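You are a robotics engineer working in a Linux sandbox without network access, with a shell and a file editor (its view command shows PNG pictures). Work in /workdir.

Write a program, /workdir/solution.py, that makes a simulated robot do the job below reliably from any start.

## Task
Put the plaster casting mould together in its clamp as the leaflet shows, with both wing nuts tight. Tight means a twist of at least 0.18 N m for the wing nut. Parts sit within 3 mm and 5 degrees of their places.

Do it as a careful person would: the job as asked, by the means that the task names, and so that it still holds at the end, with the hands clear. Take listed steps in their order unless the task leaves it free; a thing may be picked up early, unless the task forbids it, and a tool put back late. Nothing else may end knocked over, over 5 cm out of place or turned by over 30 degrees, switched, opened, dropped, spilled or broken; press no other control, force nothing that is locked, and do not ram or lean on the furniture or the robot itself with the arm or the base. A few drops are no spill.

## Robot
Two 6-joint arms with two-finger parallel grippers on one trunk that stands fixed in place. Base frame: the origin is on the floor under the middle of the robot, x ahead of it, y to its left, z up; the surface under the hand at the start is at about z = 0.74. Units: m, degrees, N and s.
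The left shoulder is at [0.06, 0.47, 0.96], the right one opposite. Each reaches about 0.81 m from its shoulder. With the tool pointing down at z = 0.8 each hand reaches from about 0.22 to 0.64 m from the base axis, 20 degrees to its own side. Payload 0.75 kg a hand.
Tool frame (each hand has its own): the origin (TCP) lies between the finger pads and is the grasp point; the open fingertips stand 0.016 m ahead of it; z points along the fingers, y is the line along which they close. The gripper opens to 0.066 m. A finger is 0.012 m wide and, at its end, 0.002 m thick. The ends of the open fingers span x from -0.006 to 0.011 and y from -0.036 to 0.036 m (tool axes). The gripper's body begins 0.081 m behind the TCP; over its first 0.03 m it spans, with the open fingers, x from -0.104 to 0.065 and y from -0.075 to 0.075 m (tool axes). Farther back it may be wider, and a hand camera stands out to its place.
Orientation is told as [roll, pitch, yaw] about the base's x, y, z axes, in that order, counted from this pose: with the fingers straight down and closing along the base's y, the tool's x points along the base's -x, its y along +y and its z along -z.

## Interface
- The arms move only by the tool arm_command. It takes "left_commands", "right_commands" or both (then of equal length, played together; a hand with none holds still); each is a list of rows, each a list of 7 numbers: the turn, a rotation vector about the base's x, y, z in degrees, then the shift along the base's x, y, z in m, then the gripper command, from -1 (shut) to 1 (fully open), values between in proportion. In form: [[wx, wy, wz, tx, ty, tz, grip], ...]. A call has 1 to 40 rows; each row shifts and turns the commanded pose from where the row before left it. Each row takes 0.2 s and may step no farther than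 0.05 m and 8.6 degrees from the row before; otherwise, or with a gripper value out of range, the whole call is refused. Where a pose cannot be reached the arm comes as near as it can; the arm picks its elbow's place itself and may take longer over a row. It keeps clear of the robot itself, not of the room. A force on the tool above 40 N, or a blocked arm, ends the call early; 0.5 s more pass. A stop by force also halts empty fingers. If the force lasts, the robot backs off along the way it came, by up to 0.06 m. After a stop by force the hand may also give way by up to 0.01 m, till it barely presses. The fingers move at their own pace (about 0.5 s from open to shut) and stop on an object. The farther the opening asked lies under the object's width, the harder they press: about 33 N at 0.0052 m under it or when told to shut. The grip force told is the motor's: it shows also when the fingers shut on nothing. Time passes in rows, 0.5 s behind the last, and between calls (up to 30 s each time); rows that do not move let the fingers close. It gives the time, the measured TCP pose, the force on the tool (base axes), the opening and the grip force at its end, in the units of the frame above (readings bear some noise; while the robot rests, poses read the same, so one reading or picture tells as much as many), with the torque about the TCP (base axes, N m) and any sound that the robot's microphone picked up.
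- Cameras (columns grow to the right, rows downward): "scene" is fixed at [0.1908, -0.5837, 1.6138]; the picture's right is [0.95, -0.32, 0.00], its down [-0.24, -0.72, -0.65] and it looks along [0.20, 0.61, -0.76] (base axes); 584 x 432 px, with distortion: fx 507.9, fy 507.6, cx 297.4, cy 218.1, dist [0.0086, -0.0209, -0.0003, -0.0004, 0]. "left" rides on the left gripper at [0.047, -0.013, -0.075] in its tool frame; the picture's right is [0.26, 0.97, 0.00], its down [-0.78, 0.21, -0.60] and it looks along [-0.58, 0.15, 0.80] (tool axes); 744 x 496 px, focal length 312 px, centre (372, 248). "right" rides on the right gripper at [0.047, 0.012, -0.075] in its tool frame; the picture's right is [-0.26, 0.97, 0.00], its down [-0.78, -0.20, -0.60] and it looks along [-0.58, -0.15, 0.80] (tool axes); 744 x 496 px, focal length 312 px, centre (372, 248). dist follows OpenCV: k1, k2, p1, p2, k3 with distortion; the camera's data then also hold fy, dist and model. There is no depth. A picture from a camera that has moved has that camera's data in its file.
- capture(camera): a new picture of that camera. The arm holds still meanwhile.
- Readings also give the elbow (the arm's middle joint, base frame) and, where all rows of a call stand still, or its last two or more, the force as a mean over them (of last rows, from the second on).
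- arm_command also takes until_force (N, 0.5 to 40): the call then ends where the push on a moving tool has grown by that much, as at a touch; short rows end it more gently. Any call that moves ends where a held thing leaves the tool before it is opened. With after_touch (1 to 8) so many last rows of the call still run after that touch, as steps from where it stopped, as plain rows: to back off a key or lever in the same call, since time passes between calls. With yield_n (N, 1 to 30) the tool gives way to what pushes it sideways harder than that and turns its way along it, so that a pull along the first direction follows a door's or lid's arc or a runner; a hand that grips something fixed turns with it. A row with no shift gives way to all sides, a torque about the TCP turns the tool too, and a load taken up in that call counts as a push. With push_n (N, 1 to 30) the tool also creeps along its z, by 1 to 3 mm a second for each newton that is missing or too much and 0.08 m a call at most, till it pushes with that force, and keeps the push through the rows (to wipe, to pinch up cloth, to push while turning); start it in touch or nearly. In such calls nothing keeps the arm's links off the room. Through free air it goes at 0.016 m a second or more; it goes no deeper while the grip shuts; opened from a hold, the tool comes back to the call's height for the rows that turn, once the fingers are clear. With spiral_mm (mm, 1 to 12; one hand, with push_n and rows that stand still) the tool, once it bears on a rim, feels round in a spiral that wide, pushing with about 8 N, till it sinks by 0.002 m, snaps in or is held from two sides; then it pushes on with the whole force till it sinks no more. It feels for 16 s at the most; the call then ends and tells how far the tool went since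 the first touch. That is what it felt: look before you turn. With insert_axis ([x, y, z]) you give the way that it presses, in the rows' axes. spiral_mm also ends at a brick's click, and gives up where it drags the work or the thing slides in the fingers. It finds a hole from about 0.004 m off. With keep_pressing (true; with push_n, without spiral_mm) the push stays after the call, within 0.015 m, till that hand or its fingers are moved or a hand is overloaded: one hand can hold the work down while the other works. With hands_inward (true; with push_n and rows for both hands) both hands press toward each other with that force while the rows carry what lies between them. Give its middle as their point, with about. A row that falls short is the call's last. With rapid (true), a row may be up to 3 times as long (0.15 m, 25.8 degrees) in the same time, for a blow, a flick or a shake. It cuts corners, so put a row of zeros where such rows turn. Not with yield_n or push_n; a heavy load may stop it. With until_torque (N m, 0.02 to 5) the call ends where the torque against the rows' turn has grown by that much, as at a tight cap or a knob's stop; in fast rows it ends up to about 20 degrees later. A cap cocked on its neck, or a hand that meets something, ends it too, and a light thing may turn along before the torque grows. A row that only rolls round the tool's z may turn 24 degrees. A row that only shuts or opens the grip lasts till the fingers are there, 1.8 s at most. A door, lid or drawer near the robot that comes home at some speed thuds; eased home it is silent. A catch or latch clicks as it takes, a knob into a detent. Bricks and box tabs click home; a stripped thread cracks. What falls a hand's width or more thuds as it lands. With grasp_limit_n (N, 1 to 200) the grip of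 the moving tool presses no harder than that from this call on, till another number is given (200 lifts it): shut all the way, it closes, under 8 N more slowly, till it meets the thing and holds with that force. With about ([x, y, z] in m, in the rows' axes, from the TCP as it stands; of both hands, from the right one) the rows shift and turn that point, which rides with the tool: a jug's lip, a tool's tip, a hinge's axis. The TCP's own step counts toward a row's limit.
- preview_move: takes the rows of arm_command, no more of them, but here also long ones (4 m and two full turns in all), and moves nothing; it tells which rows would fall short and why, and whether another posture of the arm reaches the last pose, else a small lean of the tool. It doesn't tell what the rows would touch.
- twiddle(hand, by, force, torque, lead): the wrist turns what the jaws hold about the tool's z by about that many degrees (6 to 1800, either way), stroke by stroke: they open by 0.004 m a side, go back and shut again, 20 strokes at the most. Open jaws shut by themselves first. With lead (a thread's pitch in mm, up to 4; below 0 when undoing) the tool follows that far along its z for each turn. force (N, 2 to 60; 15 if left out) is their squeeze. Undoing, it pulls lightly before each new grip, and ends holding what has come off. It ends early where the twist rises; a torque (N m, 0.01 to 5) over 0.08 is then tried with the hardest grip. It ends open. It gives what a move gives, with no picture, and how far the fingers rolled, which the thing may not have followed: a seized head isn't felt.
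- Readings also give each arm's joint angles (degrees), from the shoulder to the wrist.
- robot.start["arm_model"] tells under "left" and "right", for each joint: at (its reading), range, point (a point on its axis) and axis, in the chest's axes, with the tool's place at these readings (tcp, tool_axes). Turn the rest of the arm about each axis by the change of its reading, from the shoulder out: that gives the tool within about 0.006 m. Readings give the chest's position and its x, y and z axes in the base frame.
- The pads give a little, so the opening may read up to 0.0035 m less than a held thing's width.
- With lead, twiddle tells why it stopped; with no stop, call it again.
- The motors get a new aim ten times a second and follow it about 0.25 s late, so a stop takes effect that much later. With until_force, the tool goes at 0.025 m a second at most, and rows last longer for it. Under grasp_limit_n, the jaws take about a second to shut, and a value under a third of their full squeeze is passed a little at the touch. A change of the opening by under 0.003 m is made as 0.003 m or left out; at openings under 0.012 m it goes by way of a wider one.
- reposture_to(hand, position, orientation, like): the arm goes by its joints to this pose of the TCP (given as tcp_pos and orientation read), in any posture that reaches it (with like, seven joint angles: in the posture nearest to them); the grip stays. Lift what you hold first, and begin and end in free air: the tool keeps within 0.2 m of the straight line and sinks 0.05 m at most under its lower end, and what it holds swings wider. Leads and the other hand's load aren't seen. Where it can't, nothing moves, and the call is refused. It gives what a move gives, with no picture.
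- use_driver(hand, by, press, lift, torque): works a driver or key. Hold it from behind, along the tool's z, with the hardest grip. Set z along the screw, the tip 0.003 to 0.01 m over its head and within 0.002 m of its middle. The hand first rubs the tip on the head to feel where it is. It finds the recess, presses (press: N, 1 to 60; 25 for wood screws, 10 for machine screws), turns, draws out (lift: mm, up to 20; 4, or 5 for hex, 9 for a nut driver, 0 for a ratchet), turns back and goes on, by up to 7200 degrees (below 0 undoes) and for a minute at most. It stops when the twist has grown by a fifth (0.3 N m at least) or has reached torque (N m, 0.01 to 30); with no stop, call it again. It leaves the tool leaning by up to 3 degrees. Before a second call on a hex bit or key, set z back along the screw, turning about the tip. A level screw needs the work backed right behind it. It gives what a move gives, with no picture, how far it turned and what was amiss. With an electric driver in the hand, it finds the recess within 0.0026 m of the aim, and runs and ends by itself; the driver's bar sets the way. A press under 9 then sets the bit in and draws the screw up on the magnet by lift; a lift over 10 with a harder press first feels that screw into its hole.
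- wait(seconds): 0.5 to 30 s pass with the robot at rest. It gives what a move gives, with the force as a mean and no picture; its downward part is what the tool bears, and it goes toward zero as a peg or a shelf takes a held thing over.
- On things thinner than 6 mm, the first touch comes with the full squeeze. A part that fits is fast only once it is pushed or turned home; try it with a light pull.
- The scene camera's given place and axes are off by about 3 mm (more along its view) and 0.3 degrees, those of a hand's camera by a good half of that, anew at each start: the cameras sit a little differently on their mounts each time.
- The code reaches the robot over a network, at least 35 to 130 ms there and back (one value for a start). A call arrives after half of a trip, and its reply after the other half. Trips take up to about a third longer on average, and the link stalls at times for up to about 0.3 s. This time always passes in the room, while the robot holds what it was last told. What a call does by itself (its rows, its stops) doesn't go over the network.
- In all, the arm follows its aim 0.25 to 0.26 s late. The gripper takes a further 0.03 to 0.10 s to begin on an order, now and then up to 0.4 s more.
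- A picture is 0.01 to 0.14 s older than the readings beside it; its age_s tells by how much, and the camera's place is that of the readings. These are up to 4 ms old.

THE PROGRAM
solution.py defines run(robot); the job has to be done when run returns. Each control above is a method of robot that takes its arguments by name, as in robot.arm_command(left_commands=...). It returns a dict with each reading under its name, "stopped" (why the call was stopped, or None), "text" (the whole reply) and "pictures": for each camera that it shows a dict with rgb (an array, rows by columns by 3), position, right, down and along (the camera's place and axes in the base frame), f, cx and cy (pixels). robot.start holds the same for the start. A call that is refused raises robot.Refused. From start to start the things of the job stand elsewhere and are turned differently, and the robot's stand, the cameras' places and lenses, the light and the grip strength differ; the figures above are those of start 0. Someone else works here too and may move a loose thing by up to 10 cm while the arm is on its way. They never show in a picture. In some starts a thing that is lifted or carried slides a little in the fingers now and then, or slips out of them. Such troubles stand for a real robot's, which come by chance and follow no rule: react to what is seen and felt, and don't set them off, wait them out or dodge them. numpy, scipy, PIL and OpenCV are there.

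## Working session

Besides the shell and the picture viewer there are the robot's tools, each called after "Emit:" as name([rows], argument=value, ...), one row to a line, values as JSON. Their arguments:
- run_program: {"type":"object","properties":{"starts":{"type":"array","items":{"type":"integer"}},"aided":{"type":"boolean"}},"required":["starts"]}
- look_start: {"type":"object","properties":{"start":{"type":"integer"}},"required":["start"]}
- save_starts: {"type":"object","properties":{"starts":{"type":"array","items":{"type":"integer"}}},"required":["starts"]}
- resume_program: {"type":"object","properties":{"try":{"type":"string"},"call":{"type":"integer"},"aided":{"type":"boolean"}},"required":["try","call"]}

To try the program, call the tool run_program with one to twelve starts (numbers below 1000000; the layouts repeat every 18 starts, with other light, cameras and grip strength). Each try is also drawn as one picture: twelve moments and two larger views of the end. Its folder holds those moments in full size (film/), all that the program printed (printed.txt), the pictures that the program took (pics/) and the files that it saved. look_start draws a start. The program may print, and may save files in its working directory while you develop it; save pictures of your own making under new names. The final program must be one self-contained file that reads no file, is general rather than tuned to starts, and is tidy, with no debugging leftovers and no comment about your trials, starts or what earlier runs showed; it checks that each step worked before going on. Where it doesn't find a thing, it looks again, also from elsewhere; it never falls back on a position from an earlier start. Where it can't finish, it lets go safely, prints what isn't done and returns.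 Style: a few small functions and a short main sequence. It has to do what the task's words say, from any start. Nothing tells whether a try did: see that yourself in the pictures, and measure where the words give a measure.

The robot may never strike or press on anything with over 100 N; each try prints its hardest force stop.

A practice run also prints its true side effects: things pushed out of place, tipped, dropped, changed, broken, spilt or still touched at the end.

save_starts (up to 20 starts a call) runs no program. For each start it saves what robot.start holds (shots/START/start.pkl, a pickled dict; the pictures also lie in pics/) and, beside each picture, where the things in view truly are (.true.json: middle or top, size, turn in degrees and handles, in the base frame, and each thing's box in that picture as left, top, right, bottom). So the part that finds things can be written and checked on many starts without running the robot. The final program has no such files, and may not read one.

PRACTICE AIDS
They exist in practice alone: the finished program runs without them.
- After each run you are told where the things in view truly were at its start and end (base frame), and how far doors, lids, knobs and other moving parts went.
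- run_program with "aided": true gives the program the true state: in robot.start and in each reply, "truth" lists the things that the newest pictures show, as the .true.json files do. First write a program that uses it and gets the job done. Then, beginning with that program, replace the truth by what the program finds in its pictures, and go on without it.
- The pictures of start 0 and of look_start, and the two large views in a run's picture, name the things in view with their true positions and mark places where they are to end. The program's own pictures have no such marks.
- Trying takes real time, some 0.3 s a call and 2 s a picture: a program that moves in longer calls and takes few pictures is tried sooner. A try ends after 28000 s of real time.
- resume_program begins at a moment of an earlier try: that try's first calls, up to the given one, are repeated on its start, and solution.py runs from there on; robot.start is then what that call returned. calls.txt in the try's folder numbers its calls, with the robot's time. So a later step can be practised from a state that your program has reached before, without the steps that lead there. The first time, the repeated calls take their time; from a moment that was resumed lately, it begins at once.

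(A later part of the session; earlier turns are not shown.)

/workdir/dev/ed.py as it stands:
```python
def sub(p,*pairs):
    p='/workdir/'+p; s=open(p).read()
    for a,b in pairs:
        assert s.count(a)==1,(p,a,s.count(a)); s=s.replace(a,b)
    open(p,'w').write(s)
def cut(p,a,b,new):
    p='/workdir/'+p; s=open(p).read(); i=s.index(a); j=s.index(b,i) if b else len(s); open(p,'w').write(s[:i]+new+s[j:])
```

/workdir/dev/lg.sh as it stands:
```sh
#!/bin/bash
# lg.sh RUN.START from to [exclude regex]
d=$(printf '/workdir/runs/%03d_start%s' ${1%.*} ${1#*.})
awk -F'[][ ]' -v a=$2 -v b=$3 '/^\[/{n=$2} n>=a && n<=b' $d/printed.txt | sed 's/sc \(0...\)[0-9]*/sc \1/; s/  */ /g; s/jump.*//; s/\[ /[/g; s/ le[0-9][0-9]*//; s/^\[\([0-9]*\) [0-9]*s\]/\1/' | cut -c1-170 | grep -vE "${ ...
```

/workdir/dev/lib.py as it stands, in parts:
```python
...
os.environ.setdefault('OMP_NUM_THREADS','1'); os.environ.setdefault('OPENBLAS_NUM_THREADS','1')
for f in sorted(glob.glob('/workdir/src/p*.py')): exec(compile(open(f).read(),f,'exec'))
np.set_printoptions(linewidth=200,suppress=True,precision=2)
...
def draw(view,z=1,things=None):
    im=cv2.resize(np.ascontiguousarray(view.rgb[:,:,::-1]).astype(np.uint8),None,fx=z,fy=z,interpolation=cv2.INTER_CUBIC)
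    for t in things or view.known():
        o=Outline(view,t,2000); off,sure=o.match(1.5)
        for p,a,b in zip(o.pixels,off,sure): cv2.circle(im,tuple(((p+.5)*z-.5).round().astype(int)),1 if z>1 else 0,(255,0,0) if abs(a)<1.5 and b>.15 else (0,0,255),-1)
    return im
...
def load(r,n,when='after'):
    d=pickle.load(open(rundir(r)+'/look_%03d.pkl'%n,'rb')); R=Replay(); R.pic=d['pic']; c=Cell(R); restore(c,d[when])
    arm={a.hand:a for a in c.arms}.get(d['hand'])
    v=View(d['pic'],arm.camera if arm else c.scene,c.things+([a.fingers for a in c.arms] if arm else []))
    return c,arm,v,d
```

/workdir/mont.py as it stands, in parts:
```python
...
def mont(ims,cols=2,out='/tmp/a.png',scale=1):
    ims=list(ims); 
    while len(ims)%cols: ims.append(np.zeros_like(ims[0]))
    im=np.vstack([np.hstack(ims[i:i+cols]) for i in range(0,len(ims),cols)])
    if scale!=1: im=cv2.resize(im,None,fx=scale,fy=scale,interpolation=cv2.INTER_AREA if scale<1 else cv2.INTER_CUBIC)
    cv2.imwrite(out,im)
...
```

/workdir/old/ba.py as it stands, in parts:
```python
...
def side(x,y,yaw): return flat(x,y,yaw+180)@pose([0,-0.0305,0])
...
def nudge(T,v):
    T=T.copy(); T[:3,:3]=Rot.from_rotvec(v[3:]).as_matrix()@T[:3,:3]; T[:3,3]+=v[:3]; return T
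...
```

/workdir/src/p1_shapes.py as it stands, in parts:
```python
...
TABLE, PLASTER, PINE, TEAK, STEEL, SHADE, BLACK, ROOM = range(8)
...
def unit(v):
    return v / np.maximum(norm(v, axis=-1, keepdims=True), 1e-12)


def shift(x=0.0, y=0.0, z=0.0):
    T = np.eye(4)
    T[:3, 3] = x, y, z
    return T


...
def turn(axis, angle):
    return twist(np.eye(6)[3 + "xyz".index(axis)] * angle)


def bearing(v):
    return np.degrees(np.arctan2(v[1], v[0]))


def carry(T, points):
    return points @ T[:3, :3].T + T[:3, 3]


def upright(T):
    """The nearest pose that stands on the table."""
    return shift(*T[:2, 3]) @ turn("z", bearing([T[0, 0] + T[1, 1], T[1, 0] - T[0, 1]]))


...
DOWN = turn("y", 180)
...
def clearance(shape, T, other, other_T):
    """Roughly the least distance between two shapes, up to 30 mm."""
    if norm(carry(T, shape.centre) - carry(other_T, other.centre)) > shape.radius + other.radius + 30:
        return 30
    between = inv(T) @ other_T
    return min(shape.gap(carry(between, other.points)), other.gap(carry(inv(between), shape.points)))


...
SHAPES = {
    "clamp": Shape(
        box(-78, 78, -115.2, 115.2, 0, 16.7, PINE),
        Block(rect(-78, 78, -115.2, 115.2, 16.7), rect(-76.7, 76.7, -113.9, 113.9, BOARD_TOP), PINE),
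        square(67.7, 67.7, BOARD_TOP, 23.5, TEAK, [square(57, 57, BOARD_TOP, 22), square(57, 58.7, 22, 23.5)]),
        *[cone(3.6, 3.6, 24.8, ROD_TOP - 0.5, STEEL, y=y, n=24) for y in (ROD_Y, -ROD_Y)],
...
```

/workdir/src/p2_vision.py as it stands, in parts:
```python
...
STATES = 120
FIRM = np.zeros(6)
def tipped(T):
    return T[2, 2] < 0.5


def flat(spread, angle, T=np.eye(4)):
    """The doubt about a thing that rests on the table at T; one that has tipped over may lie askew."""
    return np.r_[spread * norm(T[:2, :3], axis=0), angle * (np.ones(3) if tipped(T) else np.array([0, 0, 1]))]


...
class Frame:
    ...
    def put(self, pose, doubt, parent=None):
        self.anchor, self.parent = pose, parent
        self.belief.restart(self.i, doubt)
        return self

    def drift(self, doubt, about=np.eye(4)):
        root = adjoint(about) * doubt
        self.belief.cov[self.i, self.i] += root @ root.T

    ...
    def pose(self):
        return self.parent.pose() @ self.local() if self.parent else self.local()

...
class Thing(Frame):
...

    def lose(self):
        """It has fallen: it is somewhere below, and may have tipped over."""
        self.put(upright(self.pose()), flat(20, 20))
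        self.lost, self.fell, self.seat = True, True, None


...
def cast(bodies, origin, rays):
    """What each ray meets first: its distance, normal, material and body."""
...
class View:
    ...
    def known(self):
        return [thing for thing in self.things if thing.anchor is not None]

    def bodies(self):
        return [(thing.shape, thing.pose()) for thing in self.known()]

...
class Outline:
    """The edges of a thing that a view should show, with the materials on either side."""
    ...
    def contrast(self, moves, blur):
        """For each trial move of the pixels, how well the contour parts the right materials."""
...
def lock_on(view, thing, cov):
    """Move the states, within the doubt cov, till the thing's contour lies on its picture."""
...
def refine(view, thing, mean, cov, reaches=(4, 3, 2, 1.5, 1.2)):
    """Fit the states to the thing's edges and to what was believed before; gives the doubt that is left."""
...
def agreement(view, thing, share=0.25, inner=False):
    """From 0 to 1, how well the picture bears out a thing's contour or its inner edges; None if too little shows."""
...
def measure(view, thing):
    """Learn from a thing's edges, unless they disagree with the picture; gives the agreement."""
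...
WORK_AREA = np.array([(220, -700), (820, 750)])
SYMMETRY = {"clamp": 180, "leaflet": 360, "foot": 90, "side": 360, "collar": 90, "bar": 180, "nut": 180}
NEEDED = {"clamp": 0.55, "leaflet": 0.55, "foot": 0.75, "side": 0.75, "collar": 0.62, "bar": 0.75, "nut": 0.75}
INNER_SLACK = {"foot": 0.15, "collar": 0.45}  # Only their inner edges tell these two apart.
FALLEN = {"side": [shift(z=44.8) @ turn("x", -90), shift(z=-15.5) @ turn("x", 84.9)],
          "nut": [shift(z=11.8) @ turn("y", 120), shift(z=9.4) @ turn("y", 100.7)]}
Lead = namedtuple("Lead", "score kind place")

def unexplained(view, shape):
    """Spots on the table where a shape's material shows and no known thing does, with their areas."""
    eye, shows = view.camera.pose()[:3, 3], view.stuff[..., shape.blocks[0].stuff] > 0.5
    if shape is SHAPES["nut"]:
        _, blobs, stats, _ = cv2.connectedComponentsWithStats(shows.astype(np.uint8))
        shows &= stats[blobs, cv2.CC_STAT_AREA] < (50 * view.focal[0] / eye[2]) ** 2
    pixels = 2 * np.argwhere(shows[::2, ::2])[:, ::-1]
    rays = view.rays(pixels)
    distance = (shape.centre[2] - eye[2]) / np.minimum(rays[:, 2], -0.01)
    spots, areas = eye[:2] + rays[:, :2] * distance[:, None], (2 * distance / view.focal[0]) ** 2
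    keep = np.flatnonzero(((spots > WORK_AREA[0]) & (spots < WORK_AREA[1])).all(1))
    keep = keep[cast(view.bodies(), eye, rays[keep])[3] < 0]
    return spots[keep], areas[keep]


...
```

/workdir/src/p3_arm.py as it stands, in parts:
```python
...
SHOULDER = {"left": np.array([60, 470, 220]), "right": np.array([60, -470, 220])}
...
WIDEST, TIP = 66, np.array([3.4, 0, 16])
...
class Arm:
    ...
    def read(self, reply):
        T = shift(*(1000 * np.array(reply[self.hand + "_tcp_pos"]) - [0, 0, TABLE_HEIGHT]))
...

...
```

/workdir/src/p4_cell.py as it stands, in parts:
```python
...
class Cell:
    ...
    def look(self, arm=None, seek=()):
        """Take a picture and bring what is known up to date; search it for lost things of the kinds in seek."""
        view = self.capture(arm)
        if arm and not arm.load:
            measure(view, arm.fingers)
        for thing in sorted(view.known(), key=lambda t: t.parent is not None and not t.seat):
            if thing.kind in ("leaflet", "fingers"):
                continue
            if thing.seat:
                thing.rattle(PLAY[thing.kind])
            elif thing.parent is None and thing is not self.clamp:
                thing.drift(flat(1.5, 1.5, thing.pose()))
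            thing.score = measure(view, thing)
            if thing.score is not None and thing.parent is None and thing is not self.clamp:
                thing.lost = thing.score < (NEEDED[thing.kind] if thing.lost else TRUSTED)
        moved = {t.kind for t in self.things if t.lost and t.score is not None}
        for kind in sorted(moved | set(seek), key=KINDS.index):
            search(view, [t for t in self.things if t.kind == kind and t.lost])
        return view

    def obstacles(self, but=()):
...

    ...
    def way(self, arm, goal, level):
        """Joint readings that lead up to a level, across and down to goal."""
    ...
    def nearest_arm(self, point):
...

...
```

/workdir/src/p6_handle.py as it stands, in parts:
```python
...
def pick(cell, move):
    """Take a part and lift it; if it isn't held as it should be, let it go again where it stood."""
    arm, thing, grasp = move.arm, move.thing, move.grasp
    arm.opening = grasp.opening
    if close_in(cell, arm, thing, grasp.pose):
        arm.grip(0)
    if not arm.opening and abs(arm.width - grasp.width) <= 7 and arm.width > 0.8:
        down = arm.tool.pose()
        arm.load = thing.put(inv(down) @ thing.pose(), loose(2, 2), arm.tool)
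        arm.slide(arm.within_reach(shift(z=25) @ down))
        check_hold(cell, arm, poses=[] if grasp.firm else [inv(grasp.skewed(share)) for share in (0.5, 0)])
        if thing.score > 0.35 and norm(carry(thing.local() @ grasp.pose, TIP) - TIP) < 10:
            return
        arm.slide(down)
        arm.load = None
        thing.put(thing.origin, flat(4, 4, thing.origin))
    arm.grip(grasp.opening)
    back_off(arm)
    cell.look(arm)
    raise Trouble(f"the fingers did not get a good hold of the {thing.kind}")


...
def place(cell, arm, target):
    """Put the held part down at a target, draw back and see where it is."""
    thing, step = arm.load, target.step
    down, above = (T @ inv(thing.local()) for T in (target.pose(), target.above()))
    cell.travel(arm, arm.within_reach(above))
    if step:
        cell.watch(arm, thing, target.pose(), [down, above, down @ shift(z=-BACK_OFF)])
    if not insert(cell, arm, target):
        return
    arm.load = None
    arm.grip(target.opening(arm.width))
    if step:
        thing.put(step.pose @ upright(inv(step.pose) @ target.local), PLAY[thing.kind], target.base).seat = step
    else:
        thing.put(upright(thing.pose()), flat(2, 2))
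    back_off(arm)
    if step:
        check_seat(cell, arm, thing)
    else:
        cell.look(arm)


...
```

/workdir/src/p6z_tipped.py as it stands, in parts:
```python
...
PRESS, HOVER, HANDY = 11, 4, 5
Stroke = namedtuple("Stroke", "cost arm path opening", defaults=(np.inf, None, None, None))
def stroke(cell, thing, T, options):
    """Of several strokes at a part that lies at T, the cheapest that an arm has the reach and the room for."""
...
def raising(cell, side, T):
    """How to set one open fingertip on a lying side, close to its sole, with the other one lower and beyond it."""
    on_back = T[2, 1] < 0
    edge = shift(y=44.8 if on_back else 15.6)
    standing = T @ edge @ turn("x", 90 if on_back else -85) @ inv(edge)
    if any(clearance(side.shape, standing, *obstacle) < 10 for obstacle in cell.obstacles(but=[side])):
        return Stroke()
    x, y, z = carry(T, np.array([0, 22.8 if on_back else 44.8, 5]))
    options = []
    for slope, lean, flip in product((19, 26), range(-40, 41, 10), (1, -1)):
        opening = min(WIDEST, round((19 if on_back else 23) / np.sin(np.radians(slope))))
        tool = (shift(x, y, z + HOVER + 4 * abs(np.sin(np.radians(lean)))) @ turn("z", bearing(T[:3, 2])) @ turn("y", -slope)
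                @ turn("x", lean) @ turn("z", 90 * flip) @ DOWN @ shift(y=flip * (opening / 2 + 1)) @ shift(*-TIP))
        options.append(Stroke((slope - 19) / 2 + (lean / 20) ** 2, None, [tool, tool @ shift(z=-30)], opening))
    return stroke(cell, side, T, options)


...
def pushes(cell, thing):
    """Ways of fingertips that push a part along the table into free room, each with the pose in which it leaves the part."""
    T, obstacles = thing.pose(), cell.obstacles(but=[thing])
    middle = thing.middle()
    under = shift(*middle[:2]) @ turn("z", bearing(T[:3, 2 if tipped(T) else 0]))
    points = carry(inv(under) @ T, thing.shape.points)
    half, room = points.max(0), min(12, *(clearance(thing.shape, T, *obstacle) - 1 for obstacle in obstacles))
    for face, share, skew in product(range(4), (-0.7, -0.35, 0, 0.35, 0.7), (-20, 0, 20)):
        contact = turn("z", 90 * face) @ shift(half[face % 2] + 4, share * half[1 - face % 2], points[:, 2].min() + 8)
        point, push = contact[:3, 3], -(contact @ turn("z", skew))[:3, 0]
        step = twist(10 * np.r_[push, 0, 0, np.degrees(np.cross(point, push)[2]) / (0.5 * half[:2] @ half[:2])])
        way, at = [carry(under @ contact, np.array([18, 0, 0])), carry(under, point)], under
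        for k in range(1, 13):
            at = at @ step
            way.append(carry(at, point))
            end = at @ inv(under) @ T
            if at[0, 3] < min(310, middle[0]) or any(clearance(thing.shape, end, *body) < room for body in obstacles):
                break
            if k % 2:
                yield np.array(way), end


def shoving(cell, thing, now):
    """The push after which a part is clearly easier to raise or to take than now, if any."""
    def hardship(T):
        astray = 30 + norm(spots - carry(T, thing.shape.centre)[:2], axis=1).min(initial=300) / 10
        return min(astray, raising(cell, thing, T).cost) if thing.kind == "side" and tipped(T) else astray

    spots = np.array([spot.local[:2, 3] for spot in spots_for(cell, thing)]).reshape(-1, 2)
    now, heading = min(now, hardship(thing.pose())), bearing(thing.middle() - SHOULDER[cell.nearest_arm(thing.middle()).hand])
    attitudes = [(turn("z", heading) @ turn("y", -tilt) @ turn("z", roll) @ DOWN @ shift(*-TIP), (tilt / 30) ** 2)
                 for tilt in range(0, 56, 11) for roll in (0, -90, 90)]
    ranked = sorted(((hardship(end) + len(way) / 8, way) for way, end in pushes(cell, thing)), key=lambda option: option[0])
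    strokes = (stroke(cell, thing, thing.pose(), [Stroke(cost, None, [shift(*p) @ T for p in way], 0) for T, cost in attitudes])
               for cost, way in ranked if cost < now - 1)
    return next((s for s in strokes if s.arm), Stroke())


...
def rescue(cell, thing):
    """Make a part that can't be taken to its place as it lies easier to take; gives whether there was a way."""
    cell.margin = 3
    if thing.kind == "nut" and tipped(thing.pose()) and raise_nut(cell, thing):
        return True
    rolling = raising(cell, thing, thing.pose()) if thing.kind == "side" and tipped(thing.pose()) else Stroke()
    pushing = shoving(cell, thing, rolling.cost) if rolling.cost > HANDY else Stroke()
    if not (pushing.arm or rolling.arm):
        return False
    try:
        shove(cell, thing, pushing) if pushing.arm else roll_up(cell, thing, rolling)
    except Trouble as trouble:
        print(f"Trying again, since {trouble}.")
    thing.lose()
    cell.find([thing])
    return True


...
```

View /tmp/a.png

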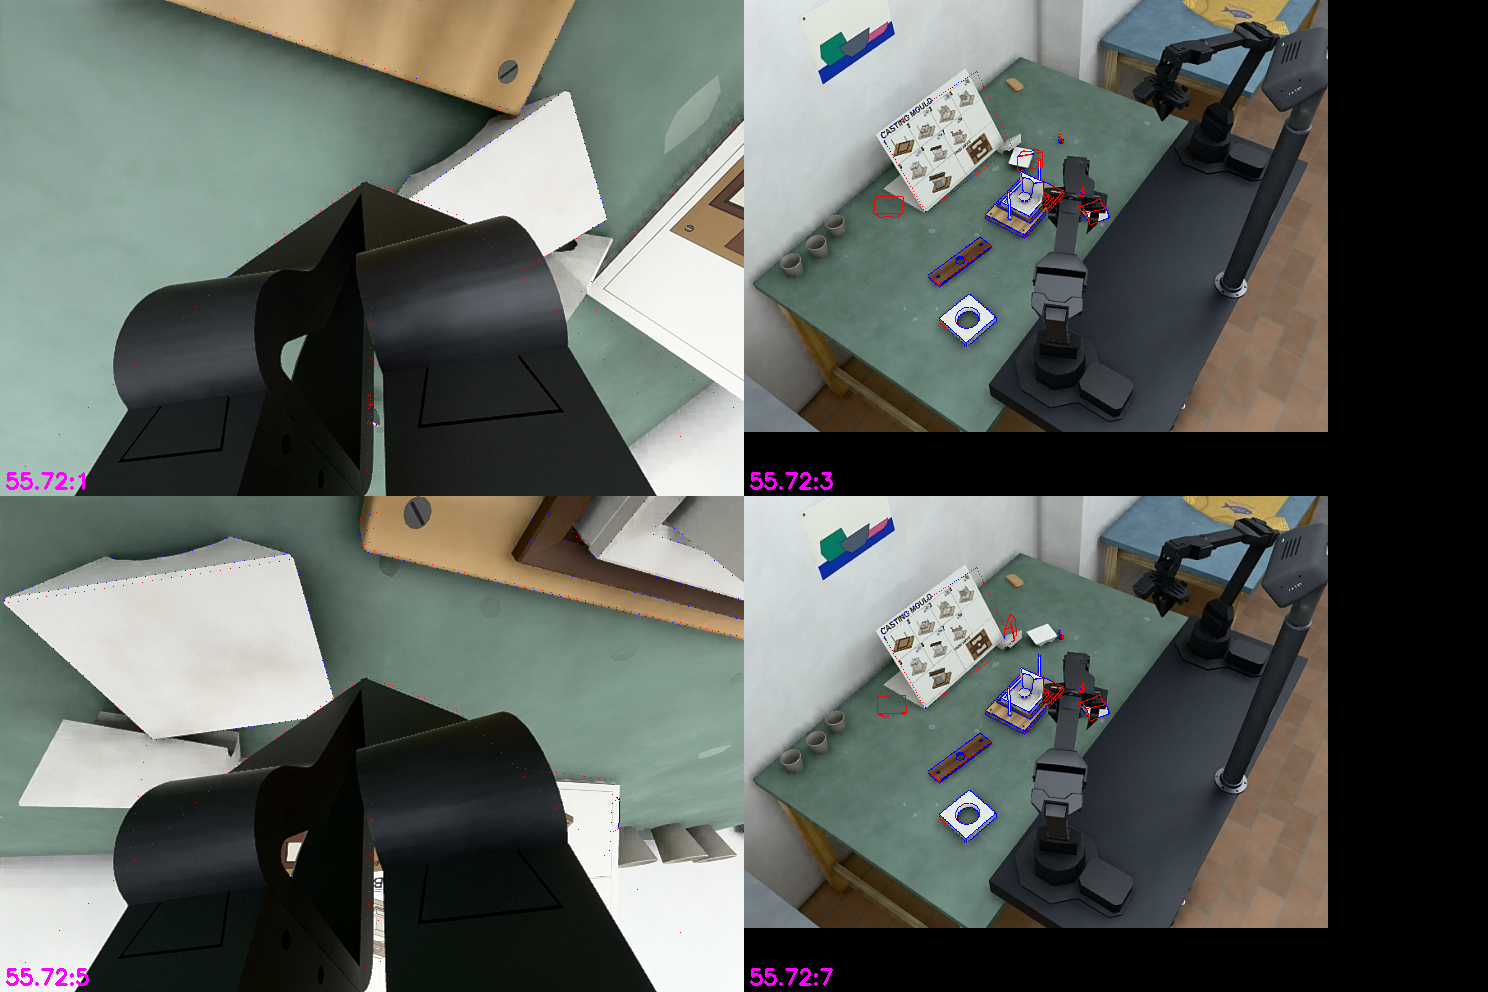

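```bash
cd /workdir/dev; cat > /tmp/x.py <<'E'
from ed import *
import re
def find(name):
    import glob
    return [f[9:] for f in glob.glob('/workdir/src/p*.py') if name in open(f).read()][0]
P=find('def flat(')
sub(P,('''def flat(spread, angle, T=np.eye(4)):
    """The doubt about a thing that rests on the table at T; one that has tipped over may lie askew."""
    return np.r_[spread * norm(T[:2, :3], axis=0), angle * (np.ones(3) if tipped(T) else np.array([0, 0, 1]))]
''','''def flat(spread, angle):
    return np.array([spread, spread, 0, 0, 0, angle])
'''),
('''    def lose(self):
        """It has fallen: it is somewhere below, and may have tipped over."""
        self.put(upright(self.pose()), flat(20, 20))
''','''    def nudge(self, spread, angle, perched=False):
        """It may have slid and turned. A tipped nut may lie askew, and so may a part that is perched on another."""
        T = self.pose()
        rise, slope = (9, 10) if perched else (0.1 * angle, angle) if self.kind == "nut" and tipped(T) else (0, 0)
        self.drift(np.array([spread, spread, rise, slope, slope, angle]), inv(T) @ shift(*self.middle()))
        return self

    def lay(self, T, *doubt):
        return self.put(T, FIRM).nudge(*doubt)

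    def lose(self):
        """It has fallen: it is somewhere below, and may have tipped over."""
        self.lay(shift(*(self.middle() - self.shape.centre)[:2]), 20, 20)
'''))
P='src/p2_vision.py'
sub(P,('''FALLEN = {"side": [shift(z=44.8) @ turn("x", -90), shift(z=-15.5) @ turn("x", 84.9)],
''','''FALLEN = {"side": [shift(z=44.8) @ turn("x", -90), shift(z=-15.5) @ turn("x", 84.9),
                   turn("y", 45) @ turn("x", 90), turn("y", -45) @ turn("x", 90)],
'''))
cut(P,'def unexplained(',None,'''def unexplained(view, shape, height, perched):
    """Spots at a height where a shape's material shows and no known thing does, with their areas."""
    eye, stuff = view.camera.pose()[:3, 3], shape.blocks[0].stuff
    shows = view.stuff[..., stuff] > 0.5
    if shape is SHAPES["nut"] and not perched:
        _, blobs, stats, _ = cv2.connectedComponentsWithStats(shows.astype(np.uint8))
        shows &= stats[blobs, cv2.CC_STAT_AREA] < (50 * view.focal[0] / eye[2]) ** 2
    pixels = 2 * np.argwhere(shows[::2, ::2])[:, ::-1]
    rays = view.rays(pixels)
    distance = (height - eye[2]) / np.minimum(rays[:, 2], -0.01)
    spots, areas = eye[:2] + rays[:, :2] * distance[:, None], (2 * distance / view.focal[0]) ** 2
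    keep = np.flatnonzero(((spots > WORK_AREA[0]) & (spots < WORK_AREA[1])).all(1))
    _, _, expected, who = cast(view.bodies(), eye, rays[keep])
    keep = keep[(who < 0) | perched & (expected != stuff) & (expected != BLACK)]
    return spots[keep], areas[keep]


def support(view, shape, T):
    """How far a shape at T is from the nearest thing that could bear it."""
    return min(clearance(shape, T, t.shape, t.pose()) for t in view.known() if t.kind != "fingers")


def guesses(view, thing, rest, perched):
    """Likely poses of a thing that rests in a certain way, the best first."""
    shape, eye, centre = thing.shape, view.camera.pose()[:3, 3], carry(rest, thing.shape.centre)
    cell = np.clip(1.2 * shape.radius, 40, 100)
    spots, areas = unexplained(view, shape, centre[2], perched)
    cells, index = np.unique(spots // cell, axis=0, return_inverse=True)
    middles = (cells[np.bincount(index.ravel(), areas, len(cells)) > 0.04 * cell ** 2] + 0.5) * cell
    middles = [m for m in middles if not perched or support(view, shape, shift(*m - centre[:2]) @ rest) < 25]
    steps = np.linspace(-0.6 * cell, 0.6 * cell, 25)
    grid = np.array([(x, y, 0) for x in steps for y in steps])
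    yaws = range(0, 360 if tipped(rest) else SYMMETRY[thing.kind], 10)
    yaws = range(-18, 19, 3) if thing.kind in ("clamp", "leaflet") else yaws
    found = []
    for middle, yaw in product(middles, yaws):
        blur = int(np.clip(0.06 * cell * view.focal[0] / norm(np.r_[middle, 0] - eye), 1, 12))
        T = shift(*middle) @ turn("z", yaw) @ shift(*-centre[:2]) @ rest
        outline = Outline(view, thing.put(T, FIRM), 60)
        scores = outline.contrast(np.einsum("nij,gj->gni", outline.motion, grid), blur)
        found.append((scores.max(), shift(*grid[scores.argmax()]) @ T))
    thing.anchor, kept = None, []
    for score, T in sorted(found, key=lambda f: -f[0]):
        if score > 0.2 and sum(norm(carry(T, shape.centre) - carry(K, shape.centre)) < cell / 3 for K in kept) < 3:
            kept.append(T)
    return kept[:12 if perched else 24]


def try_pose(view, thing, T, perched):
    """Fit a thing alone, from a guess; gives how well it agrees, and its pose."""
    belief = thing.belief
    for _ in range(1 + perched):
        T = thing.lay(T, 0.1 * thing.shape.radius, 6, perched).pose()
        own = np.zeros((STATES, STATES))
        own[thing.i, thing.i] = belief.cov[thing.i, thing.i]
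        mean = belief.mean.copy()
        lock_on(view, thing, own if perched else own / 4)
        refine(view, thing, mean, own, (3, 2, 1.2))
        score, T = agreement(view, thing, share=0.5) or 0, thing.pose()
    if thing.kind in INNER_SLACK:
        score = min(score, (agreement(view, thing, inner=True) or 0) + INNER_SLACK[thing.kind])
    thing.anchor = None
    return score, T


def possible(view, shape, T, perched):
    """Whether a shape can be at T: within the work area, in no other thing, and if it is perched, on one."""
    centre = carry(T, shape.centre)
    if perched and (support(view, shape, T) > 6 or carry(T, shape.points)[:, 2].min() < -6):
        return False
    return (shape is SHAPES["leaflet"] or centre[0] < WORK_AREA[1, 0]) and all(
        clearance(shape, T, other, at) > -3 - 4 * perched and norm(centre - carry(at, other.centre)) > 10 + 8 * (other is shape)
        for other, at in view.bodies())


def ledges(view):
    """The heights at which a fallen part may be perched: low on the clamp or on another part, or on top of the mould."""
    tops = {round(carry(t.pose(), t.shape.points)[:, 2].max()) for t in view.known() if t.seat and t.kind != "nut"}
    return [12] + [top for top in sorted(tops) if top > max(tops) - 20 and top + 1 not in tops]


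def search(view, things):
    """Find lost things of one kind, and note near misses as leads. Those that stay lost keep the place where they were.

    A fallen part may have tipped over or be perched; only a close look can confirm that.
    """
    if not things:
        return
    first, before = things[0], [(t, None if t.anchor is None else t.pose()) for t in things]
    fell, eye = any(thing.fell for thing in things), view.camera.pose()[:3, 3]
    for thing in things:
        thing.put(None, FIRM)
    for perched in [False] + [True] * bool(fell and view.camera.parent):
        rests = [shift(z=z) @ rest for z in (ledges(view) if perched else [0]) * bool(before)
                 for rest in [np.eye(4)] + FALLEN.get(first.kind, []) * fell]
        spare = before[0][0] if before else first
        fits = [try_pose(view, spare, T, perched) for rest in rests for T in guesses(view, spare, rest, perched)]
        for score, T in sorted(fits, key=lambda f: -f[0]):
            if before and possible(view, first.shape, T, perched):
                place = carry(T, first.shape.centre)
                if score <= NEEDED[first.kind] or (tipped(T) or perched) and norm(place - eye) > 400:
                    view.leads.append(Lead(score, first.kind, place))
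                    continue
                before.sort(key=lambda b: 150 if b[1] is None else norm((b[1] - T)[:3, 3]))
                thing = before.pop(0)[0].lay(T, 20, 4, perched)
                thing.lost, thing.score = False, score if first.kind == "leaflet" else measure(view, thing)
    for thing, T in before:
        if T is not None:
            thing.lay(T, 6, 4)
''')
sub('src/p4_cell.py',("thing.drift(flat(1.5, 1.5, thing.pose()))","thing.nudge(1.5, 1.5)"))
sub('src/p6_handle.py',("thing.put(thing.origin, flat(4, 4, thing.origin))","thing.lay(thing.origin, 4, 4)"),
("thing.put(upright(thing.pose()), flat(2, 2))","thing.lay(upright(thing.pose()), 2, 2)"))
P='src/p6z_tipped.py'
sub(P,('''    if any(clearance(side.shape, standing, *obstacle) < 10 for obstacle in cell.obstacles(but=[side])):
''','''    if abs(T[2, 1]) < 0.98 or any(clearance(side.shape, standing, *body) < 10 for body in cell.obstacles(but=[side])):
'''),
('''        way, at = [carry(under @ contact, np.array([18, 0, 0])), carry(under, point)], under
        for k in range(1, 13):
            at = at @ step
            way.append(carry(at, point))
''','''        way, at = [np.r_[carry(under @ contact, np.array([18, 0, 0])), 0], np.r_[carry(under, point), 0]], under
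        for k in range(1, 13):
            at = at @ step
            way.append(np.r_[carry(at, point), k * bearing(step[:, 0])])
'''),
('''def shoving(cell, thing, now):
''','''def sweeping(cell, thing, way):
    """The stroke that takes the shut fingertips along a way, given as rows of a point and a turn."""
    heading = bearing(way[0, :3] - SHOULDER[cell.nearest_arm(way[0, :3]).hand])
    return stroke(cell, thing, thing.pose(), [Stroke((tilt / 30) ** 2, None, [
        shift(x, y, z) @ turn("z", heading) @ turn("y", -tilt) @ turn("z", roll + turned) @ DOWN @ shift(*-TIP)
        for x, y, z, turned in way], 0) for tilt in range(0, 56, 11) for roll in (0, -90, 90, 180)])


def toppling(cell, side):
    """The push that lays a side on its two ridges if it is balanced on one mitre."""
    T = side.pose()
    if not 0.6 < T[2, 1] < 0.8:
        return Stroke()
    top, outward = carry(T, np.array([np.sign(T[2, 0]) * 25, 44.8, 35])), unit(T[:3, 1] * [1, 1, 0])
    return sweeping(cell, side, np.array([np.r_[top + outward * way, 0] for way in (18, 0, -15, -30)]))


def shoving(cell, thing, now):
'''))
cut(P,"    now, heading = min(now, hardship","    return next((s for s in strokes",'''    now = min(now, hardship(thing.pose()))
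    ranked = sorted(((hardship(end) + len(way) / 8, way) for way, end in pushes(cell, thing)), key=lambda option: option[0])
    strokes = (sweeping(cell, thing, way) for cost, way in ranked if cost < now - 1)
''')
sub(P,('''    rolling = raising(cell, thing, thing.pose()) if thing.kind == "side" and tipped(thing.pose()) else Stroke()
    pushing = shoving(cell, thing, rolling.cost) if rolling.cost > HANDY else Stroke()
''','''    rolling = pushing = Stroke()
    if thing.kind == "side" and tipped(thing.pose()):
        rolling, pushing = raising(cell, thing, thing.pose()), toppling(cell, thing)
    if rolling.cost > HANDY and not pushing.arm:
        pushing = shoving(cell, thing, rolling.cost)
'''))
E
PYTHONPATH=.:$PYTHONPATH python /tmp/x.py; grep -n "flat(" ../src/*.py; grep -n "upright" ../src/*.py
cat > t22.py <<'E'
# replay a search on a saved look: t22.py RUN.START kind n,n,..
from lib import *
r,kind=sys.argv[1:3]; ims=[]
for n in map(int,sys.argv[3].split(',')):
    c,arm,v,d=load(r,n); tr=[(np.array(x['centre'])*1000-[0,0,740],x['tilt']) for x in d['truth'] or [] if kind in x['name']]
    L=[t for t in c.things if t.kind==kind and not t.seat and (t.lost or tipped(t.pose()) or len(sys.argv)>4)]
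    for t in L: t.lost=t.fell=True
    t0=time.time(); search(v,L); e=v.camera.pose()[:3,3]
    print(n,'%.0fs'%(time.time()-t0),[(t.middle().round().tolist(),round(t.score or 0,2),'tilt %.0f'%np.degrees(np.arccos(min(1,t.pose()[2,2]))),[((t.middle()-p).round().tolist(),a) for p,a in sorted(tr,key=lambda p:norm(p[0]-t.middle()))[:1]]) for t in L if not t.lost],'leads',[(round(l.score,2),l.place.round().tolist()) for l in v.leads[:2]],'unfound',[(p.round().tolist(),a,int(norm(p-e))) for p,a in tr if all(t.lost or norm(t.middle()-p)>15 for t in c.things if t.kind==kind)],flush=True)
    ims.append(draw(v))
cv2.imwrite('/tmp/a.png',mont(ims,2) if 0 else np.vstack([np.hstack([cv2.resize(i,(744,496)) for i in (ims+ims[:1])[k:k+2]]) for k in range(0,min(6,len(ims)),2)]))
E
./lg.sh 52.81 80 150 "MARK|settle|held" | head -40;
```

```text
../src/p2_vision.py:13:def flat(spread, angle):
../src/p4_cell.py:7:PLAY = {"foot": flat(0.7, 0.5), "side": flat(0.4, 0.4), "collar": flat(0.5, 0.4),
../src/p1_shapes.py:60:def upright(T):
../src/p6_handle.py:195:        thing.put(step.pose @ upright(inv(step.pose) @ target.local), PLAY[thing.kind], target.base).seat = step
../src/p6_handle.py:197:        thing.lay(upright(thing.pose()), 2, 2)
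../src/p6z_tipped.py:138:    """Take a nut by its wing tips and turn it upright, or lay it where that can be done; gives whether there was a way."""
80 TEXT heard: thud
Trying again, since the side has slipped out of the hand.
83 look 30 scene cl52 fo53 co92 ba84 si?0 si?0 si?0 si98 nu?28 nu?24 19.2s
85 look 31 right cl79 fo84 ba86 si?0 si?5 si92 nu? nu95 
87 look 32 right cl57 si?0 si?18 nu83 nu94 
89 look 33 right cl73 fo74 si?0 si?7 si89 
91 look 34 right cl67 fo84 si?0 si?5 si93 
93 look 35 right cl69 si?0 si?3 si94 
95 look 36 right si?0 si? nu90 
97 look 37 right co96 si? si?0 si83 
99 look 38 right si? si?0 nu82 nu85 
101 look 39 right cl80 fo98 si? si? si98 
103 look 40 right cl89 fo93 ba91 si? si? si100 
105 look 41 right si? si?0 si81 nu86 
108 look 42 left si? si? 
110 look 43 left si? si? 
113 look 44 right si? si? si?34 nu98 
115 look 45 right cl93 co89 si?0 si? si99 nu87 
117 look 46 right cl94 fo85 co96 si?0 si?11 si100 nu86 nu91 
119 look 47 right cl71 fo100 ba93 si? si? si98 nu78 nu80 
121 look 48 right cl79 fo91 si?0 si?18 si93 
123 look 49 right si? si? si91 nu?0 nu?24 
126 look 50 left cl89 fo90 co100 ba95 si? si? si97 nu78 nu82 
128 look 51 left cl87 fo93 ba83 si? si? 
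130 look 52 left cl87 co99 ba97 si? si? 
132 look 53 left ba99 si? si? 
134 look 54 left ba93 si? si? 
136 look 55 left si? si? 
138 look 56 left ba99 si? si? 
138 PLAN side at [354.2 -139.4 35. ] right t-15 s0 l0 w16 cost 2.9 seat margin 5 0.1s
142 look 57 right cl58 fo96 si? si? si100 nu80 nu70 
145 look 58 right cl86 fo100 si? si? si100 nu58 nu63 
150 look 59 right cl90 fo71 si? si? si92 nu73 nu76 
150 PICK side right t-15 s0 l0 w16 w 16.5 in hand [0.3 -0.3 -2.7 -0.1 -0.1 -0.2] score 0.92
150 PLACE side back side [0. 0. 14. 0. 0. -90.] cost 0.0
150 DROP side tool at [386. -135. 166.]
Trying again, since the side has slipped out of the hand.
```

```bash
cd /workdir; ls; wc -l src/*.py; ls dev; ls runs | tail -5; cat build.py
```

```text
base.py
build.py
dev
mont.py
old
pics
runs
shots
solution.py
src
start0
survey.py
topview.py
  215 src/p1_shapes.py
  489 src/p2_vision.py
  200 src/p3_arm.py
  180 src/p4_cell.py
  169 src/p5_plan.py
  273 src/p6_handle.py
  150 src/p6z_tipped.py
  101 src/p7_nuts.py
   25 src/p8_main.py
 1802 total
bundle.py
cmp.py
drop.py
e1.py
e10.py
e11.py
e12.py
e13.py
e14.py
e15.py
e16.py
e17.py
e18.py
e19.py
e2.py
e20.py
e21.py
e22.py
e23.py
e24.py
e25.py
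e26.py
e3.py
e4.py
e5.py
e6.py
e7.py
e8.py
e9.py
ed.py
ev.py
feat.py
feat2.py
feat3.py
full.py
lg.sh
lib.py
log.py
relook.py
replay.py
rp.sh
show.py
sim2.py
sim3.py
sim4.py
t1.py
t10.py
t11.py
t12.py
t13.py
t14.py
t15.py
t16.py
t17.py
t18.py
t19.py
t2.py
t20.py
t21.py
t22.py
t3.py
t4.py
t5.py
t6.py
t7.py
t8.py
t9.py
tail.py
tr.py
052_start76
052_start81
053_start76
054_start75
055_start72
import sys,glob
parts=[open(f).read() for f in sorted(glob.glob('/workdir/src/p*.py'))]
RESUME="""
def run(robot):
    c=start_cell(robot,'/workdir/runs/%s/mark_%s.pkl',%s)
    for a in c.arms:
        a.read(robot.start); a.command=a.linkage.q; a.in_step=False
    try:
        try: assemble(c); fasten(c); print('The mould is together.')
        except Trouble as e: print('Stopped:',e)
    except Exception: print(traceback.format_exc())
    mark('end'); say('real %%.0f cpu %%.0f' %% (time.time() - DBG['t0'], time.process_time())); print(' '*2500)
"""
def piece(a):
    if a[0]=='@': r,n=a[1:].split(':'); return RESUME%(r,n,n)
    if '=' in a: return '\n'+a+'\n'
    return open('/workdir/dev/'+a).read()
if len(sys.argv)>1: parts+=[open('/workdir/dev/tail.py').read()]+[piece(a) for a in sys.argv[1:]]
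src=''.join(parts); compile(src,'solution.py','exec'); open('/workdir/solution.py','w').write(src); print(src.count('\n'),'lines')
```

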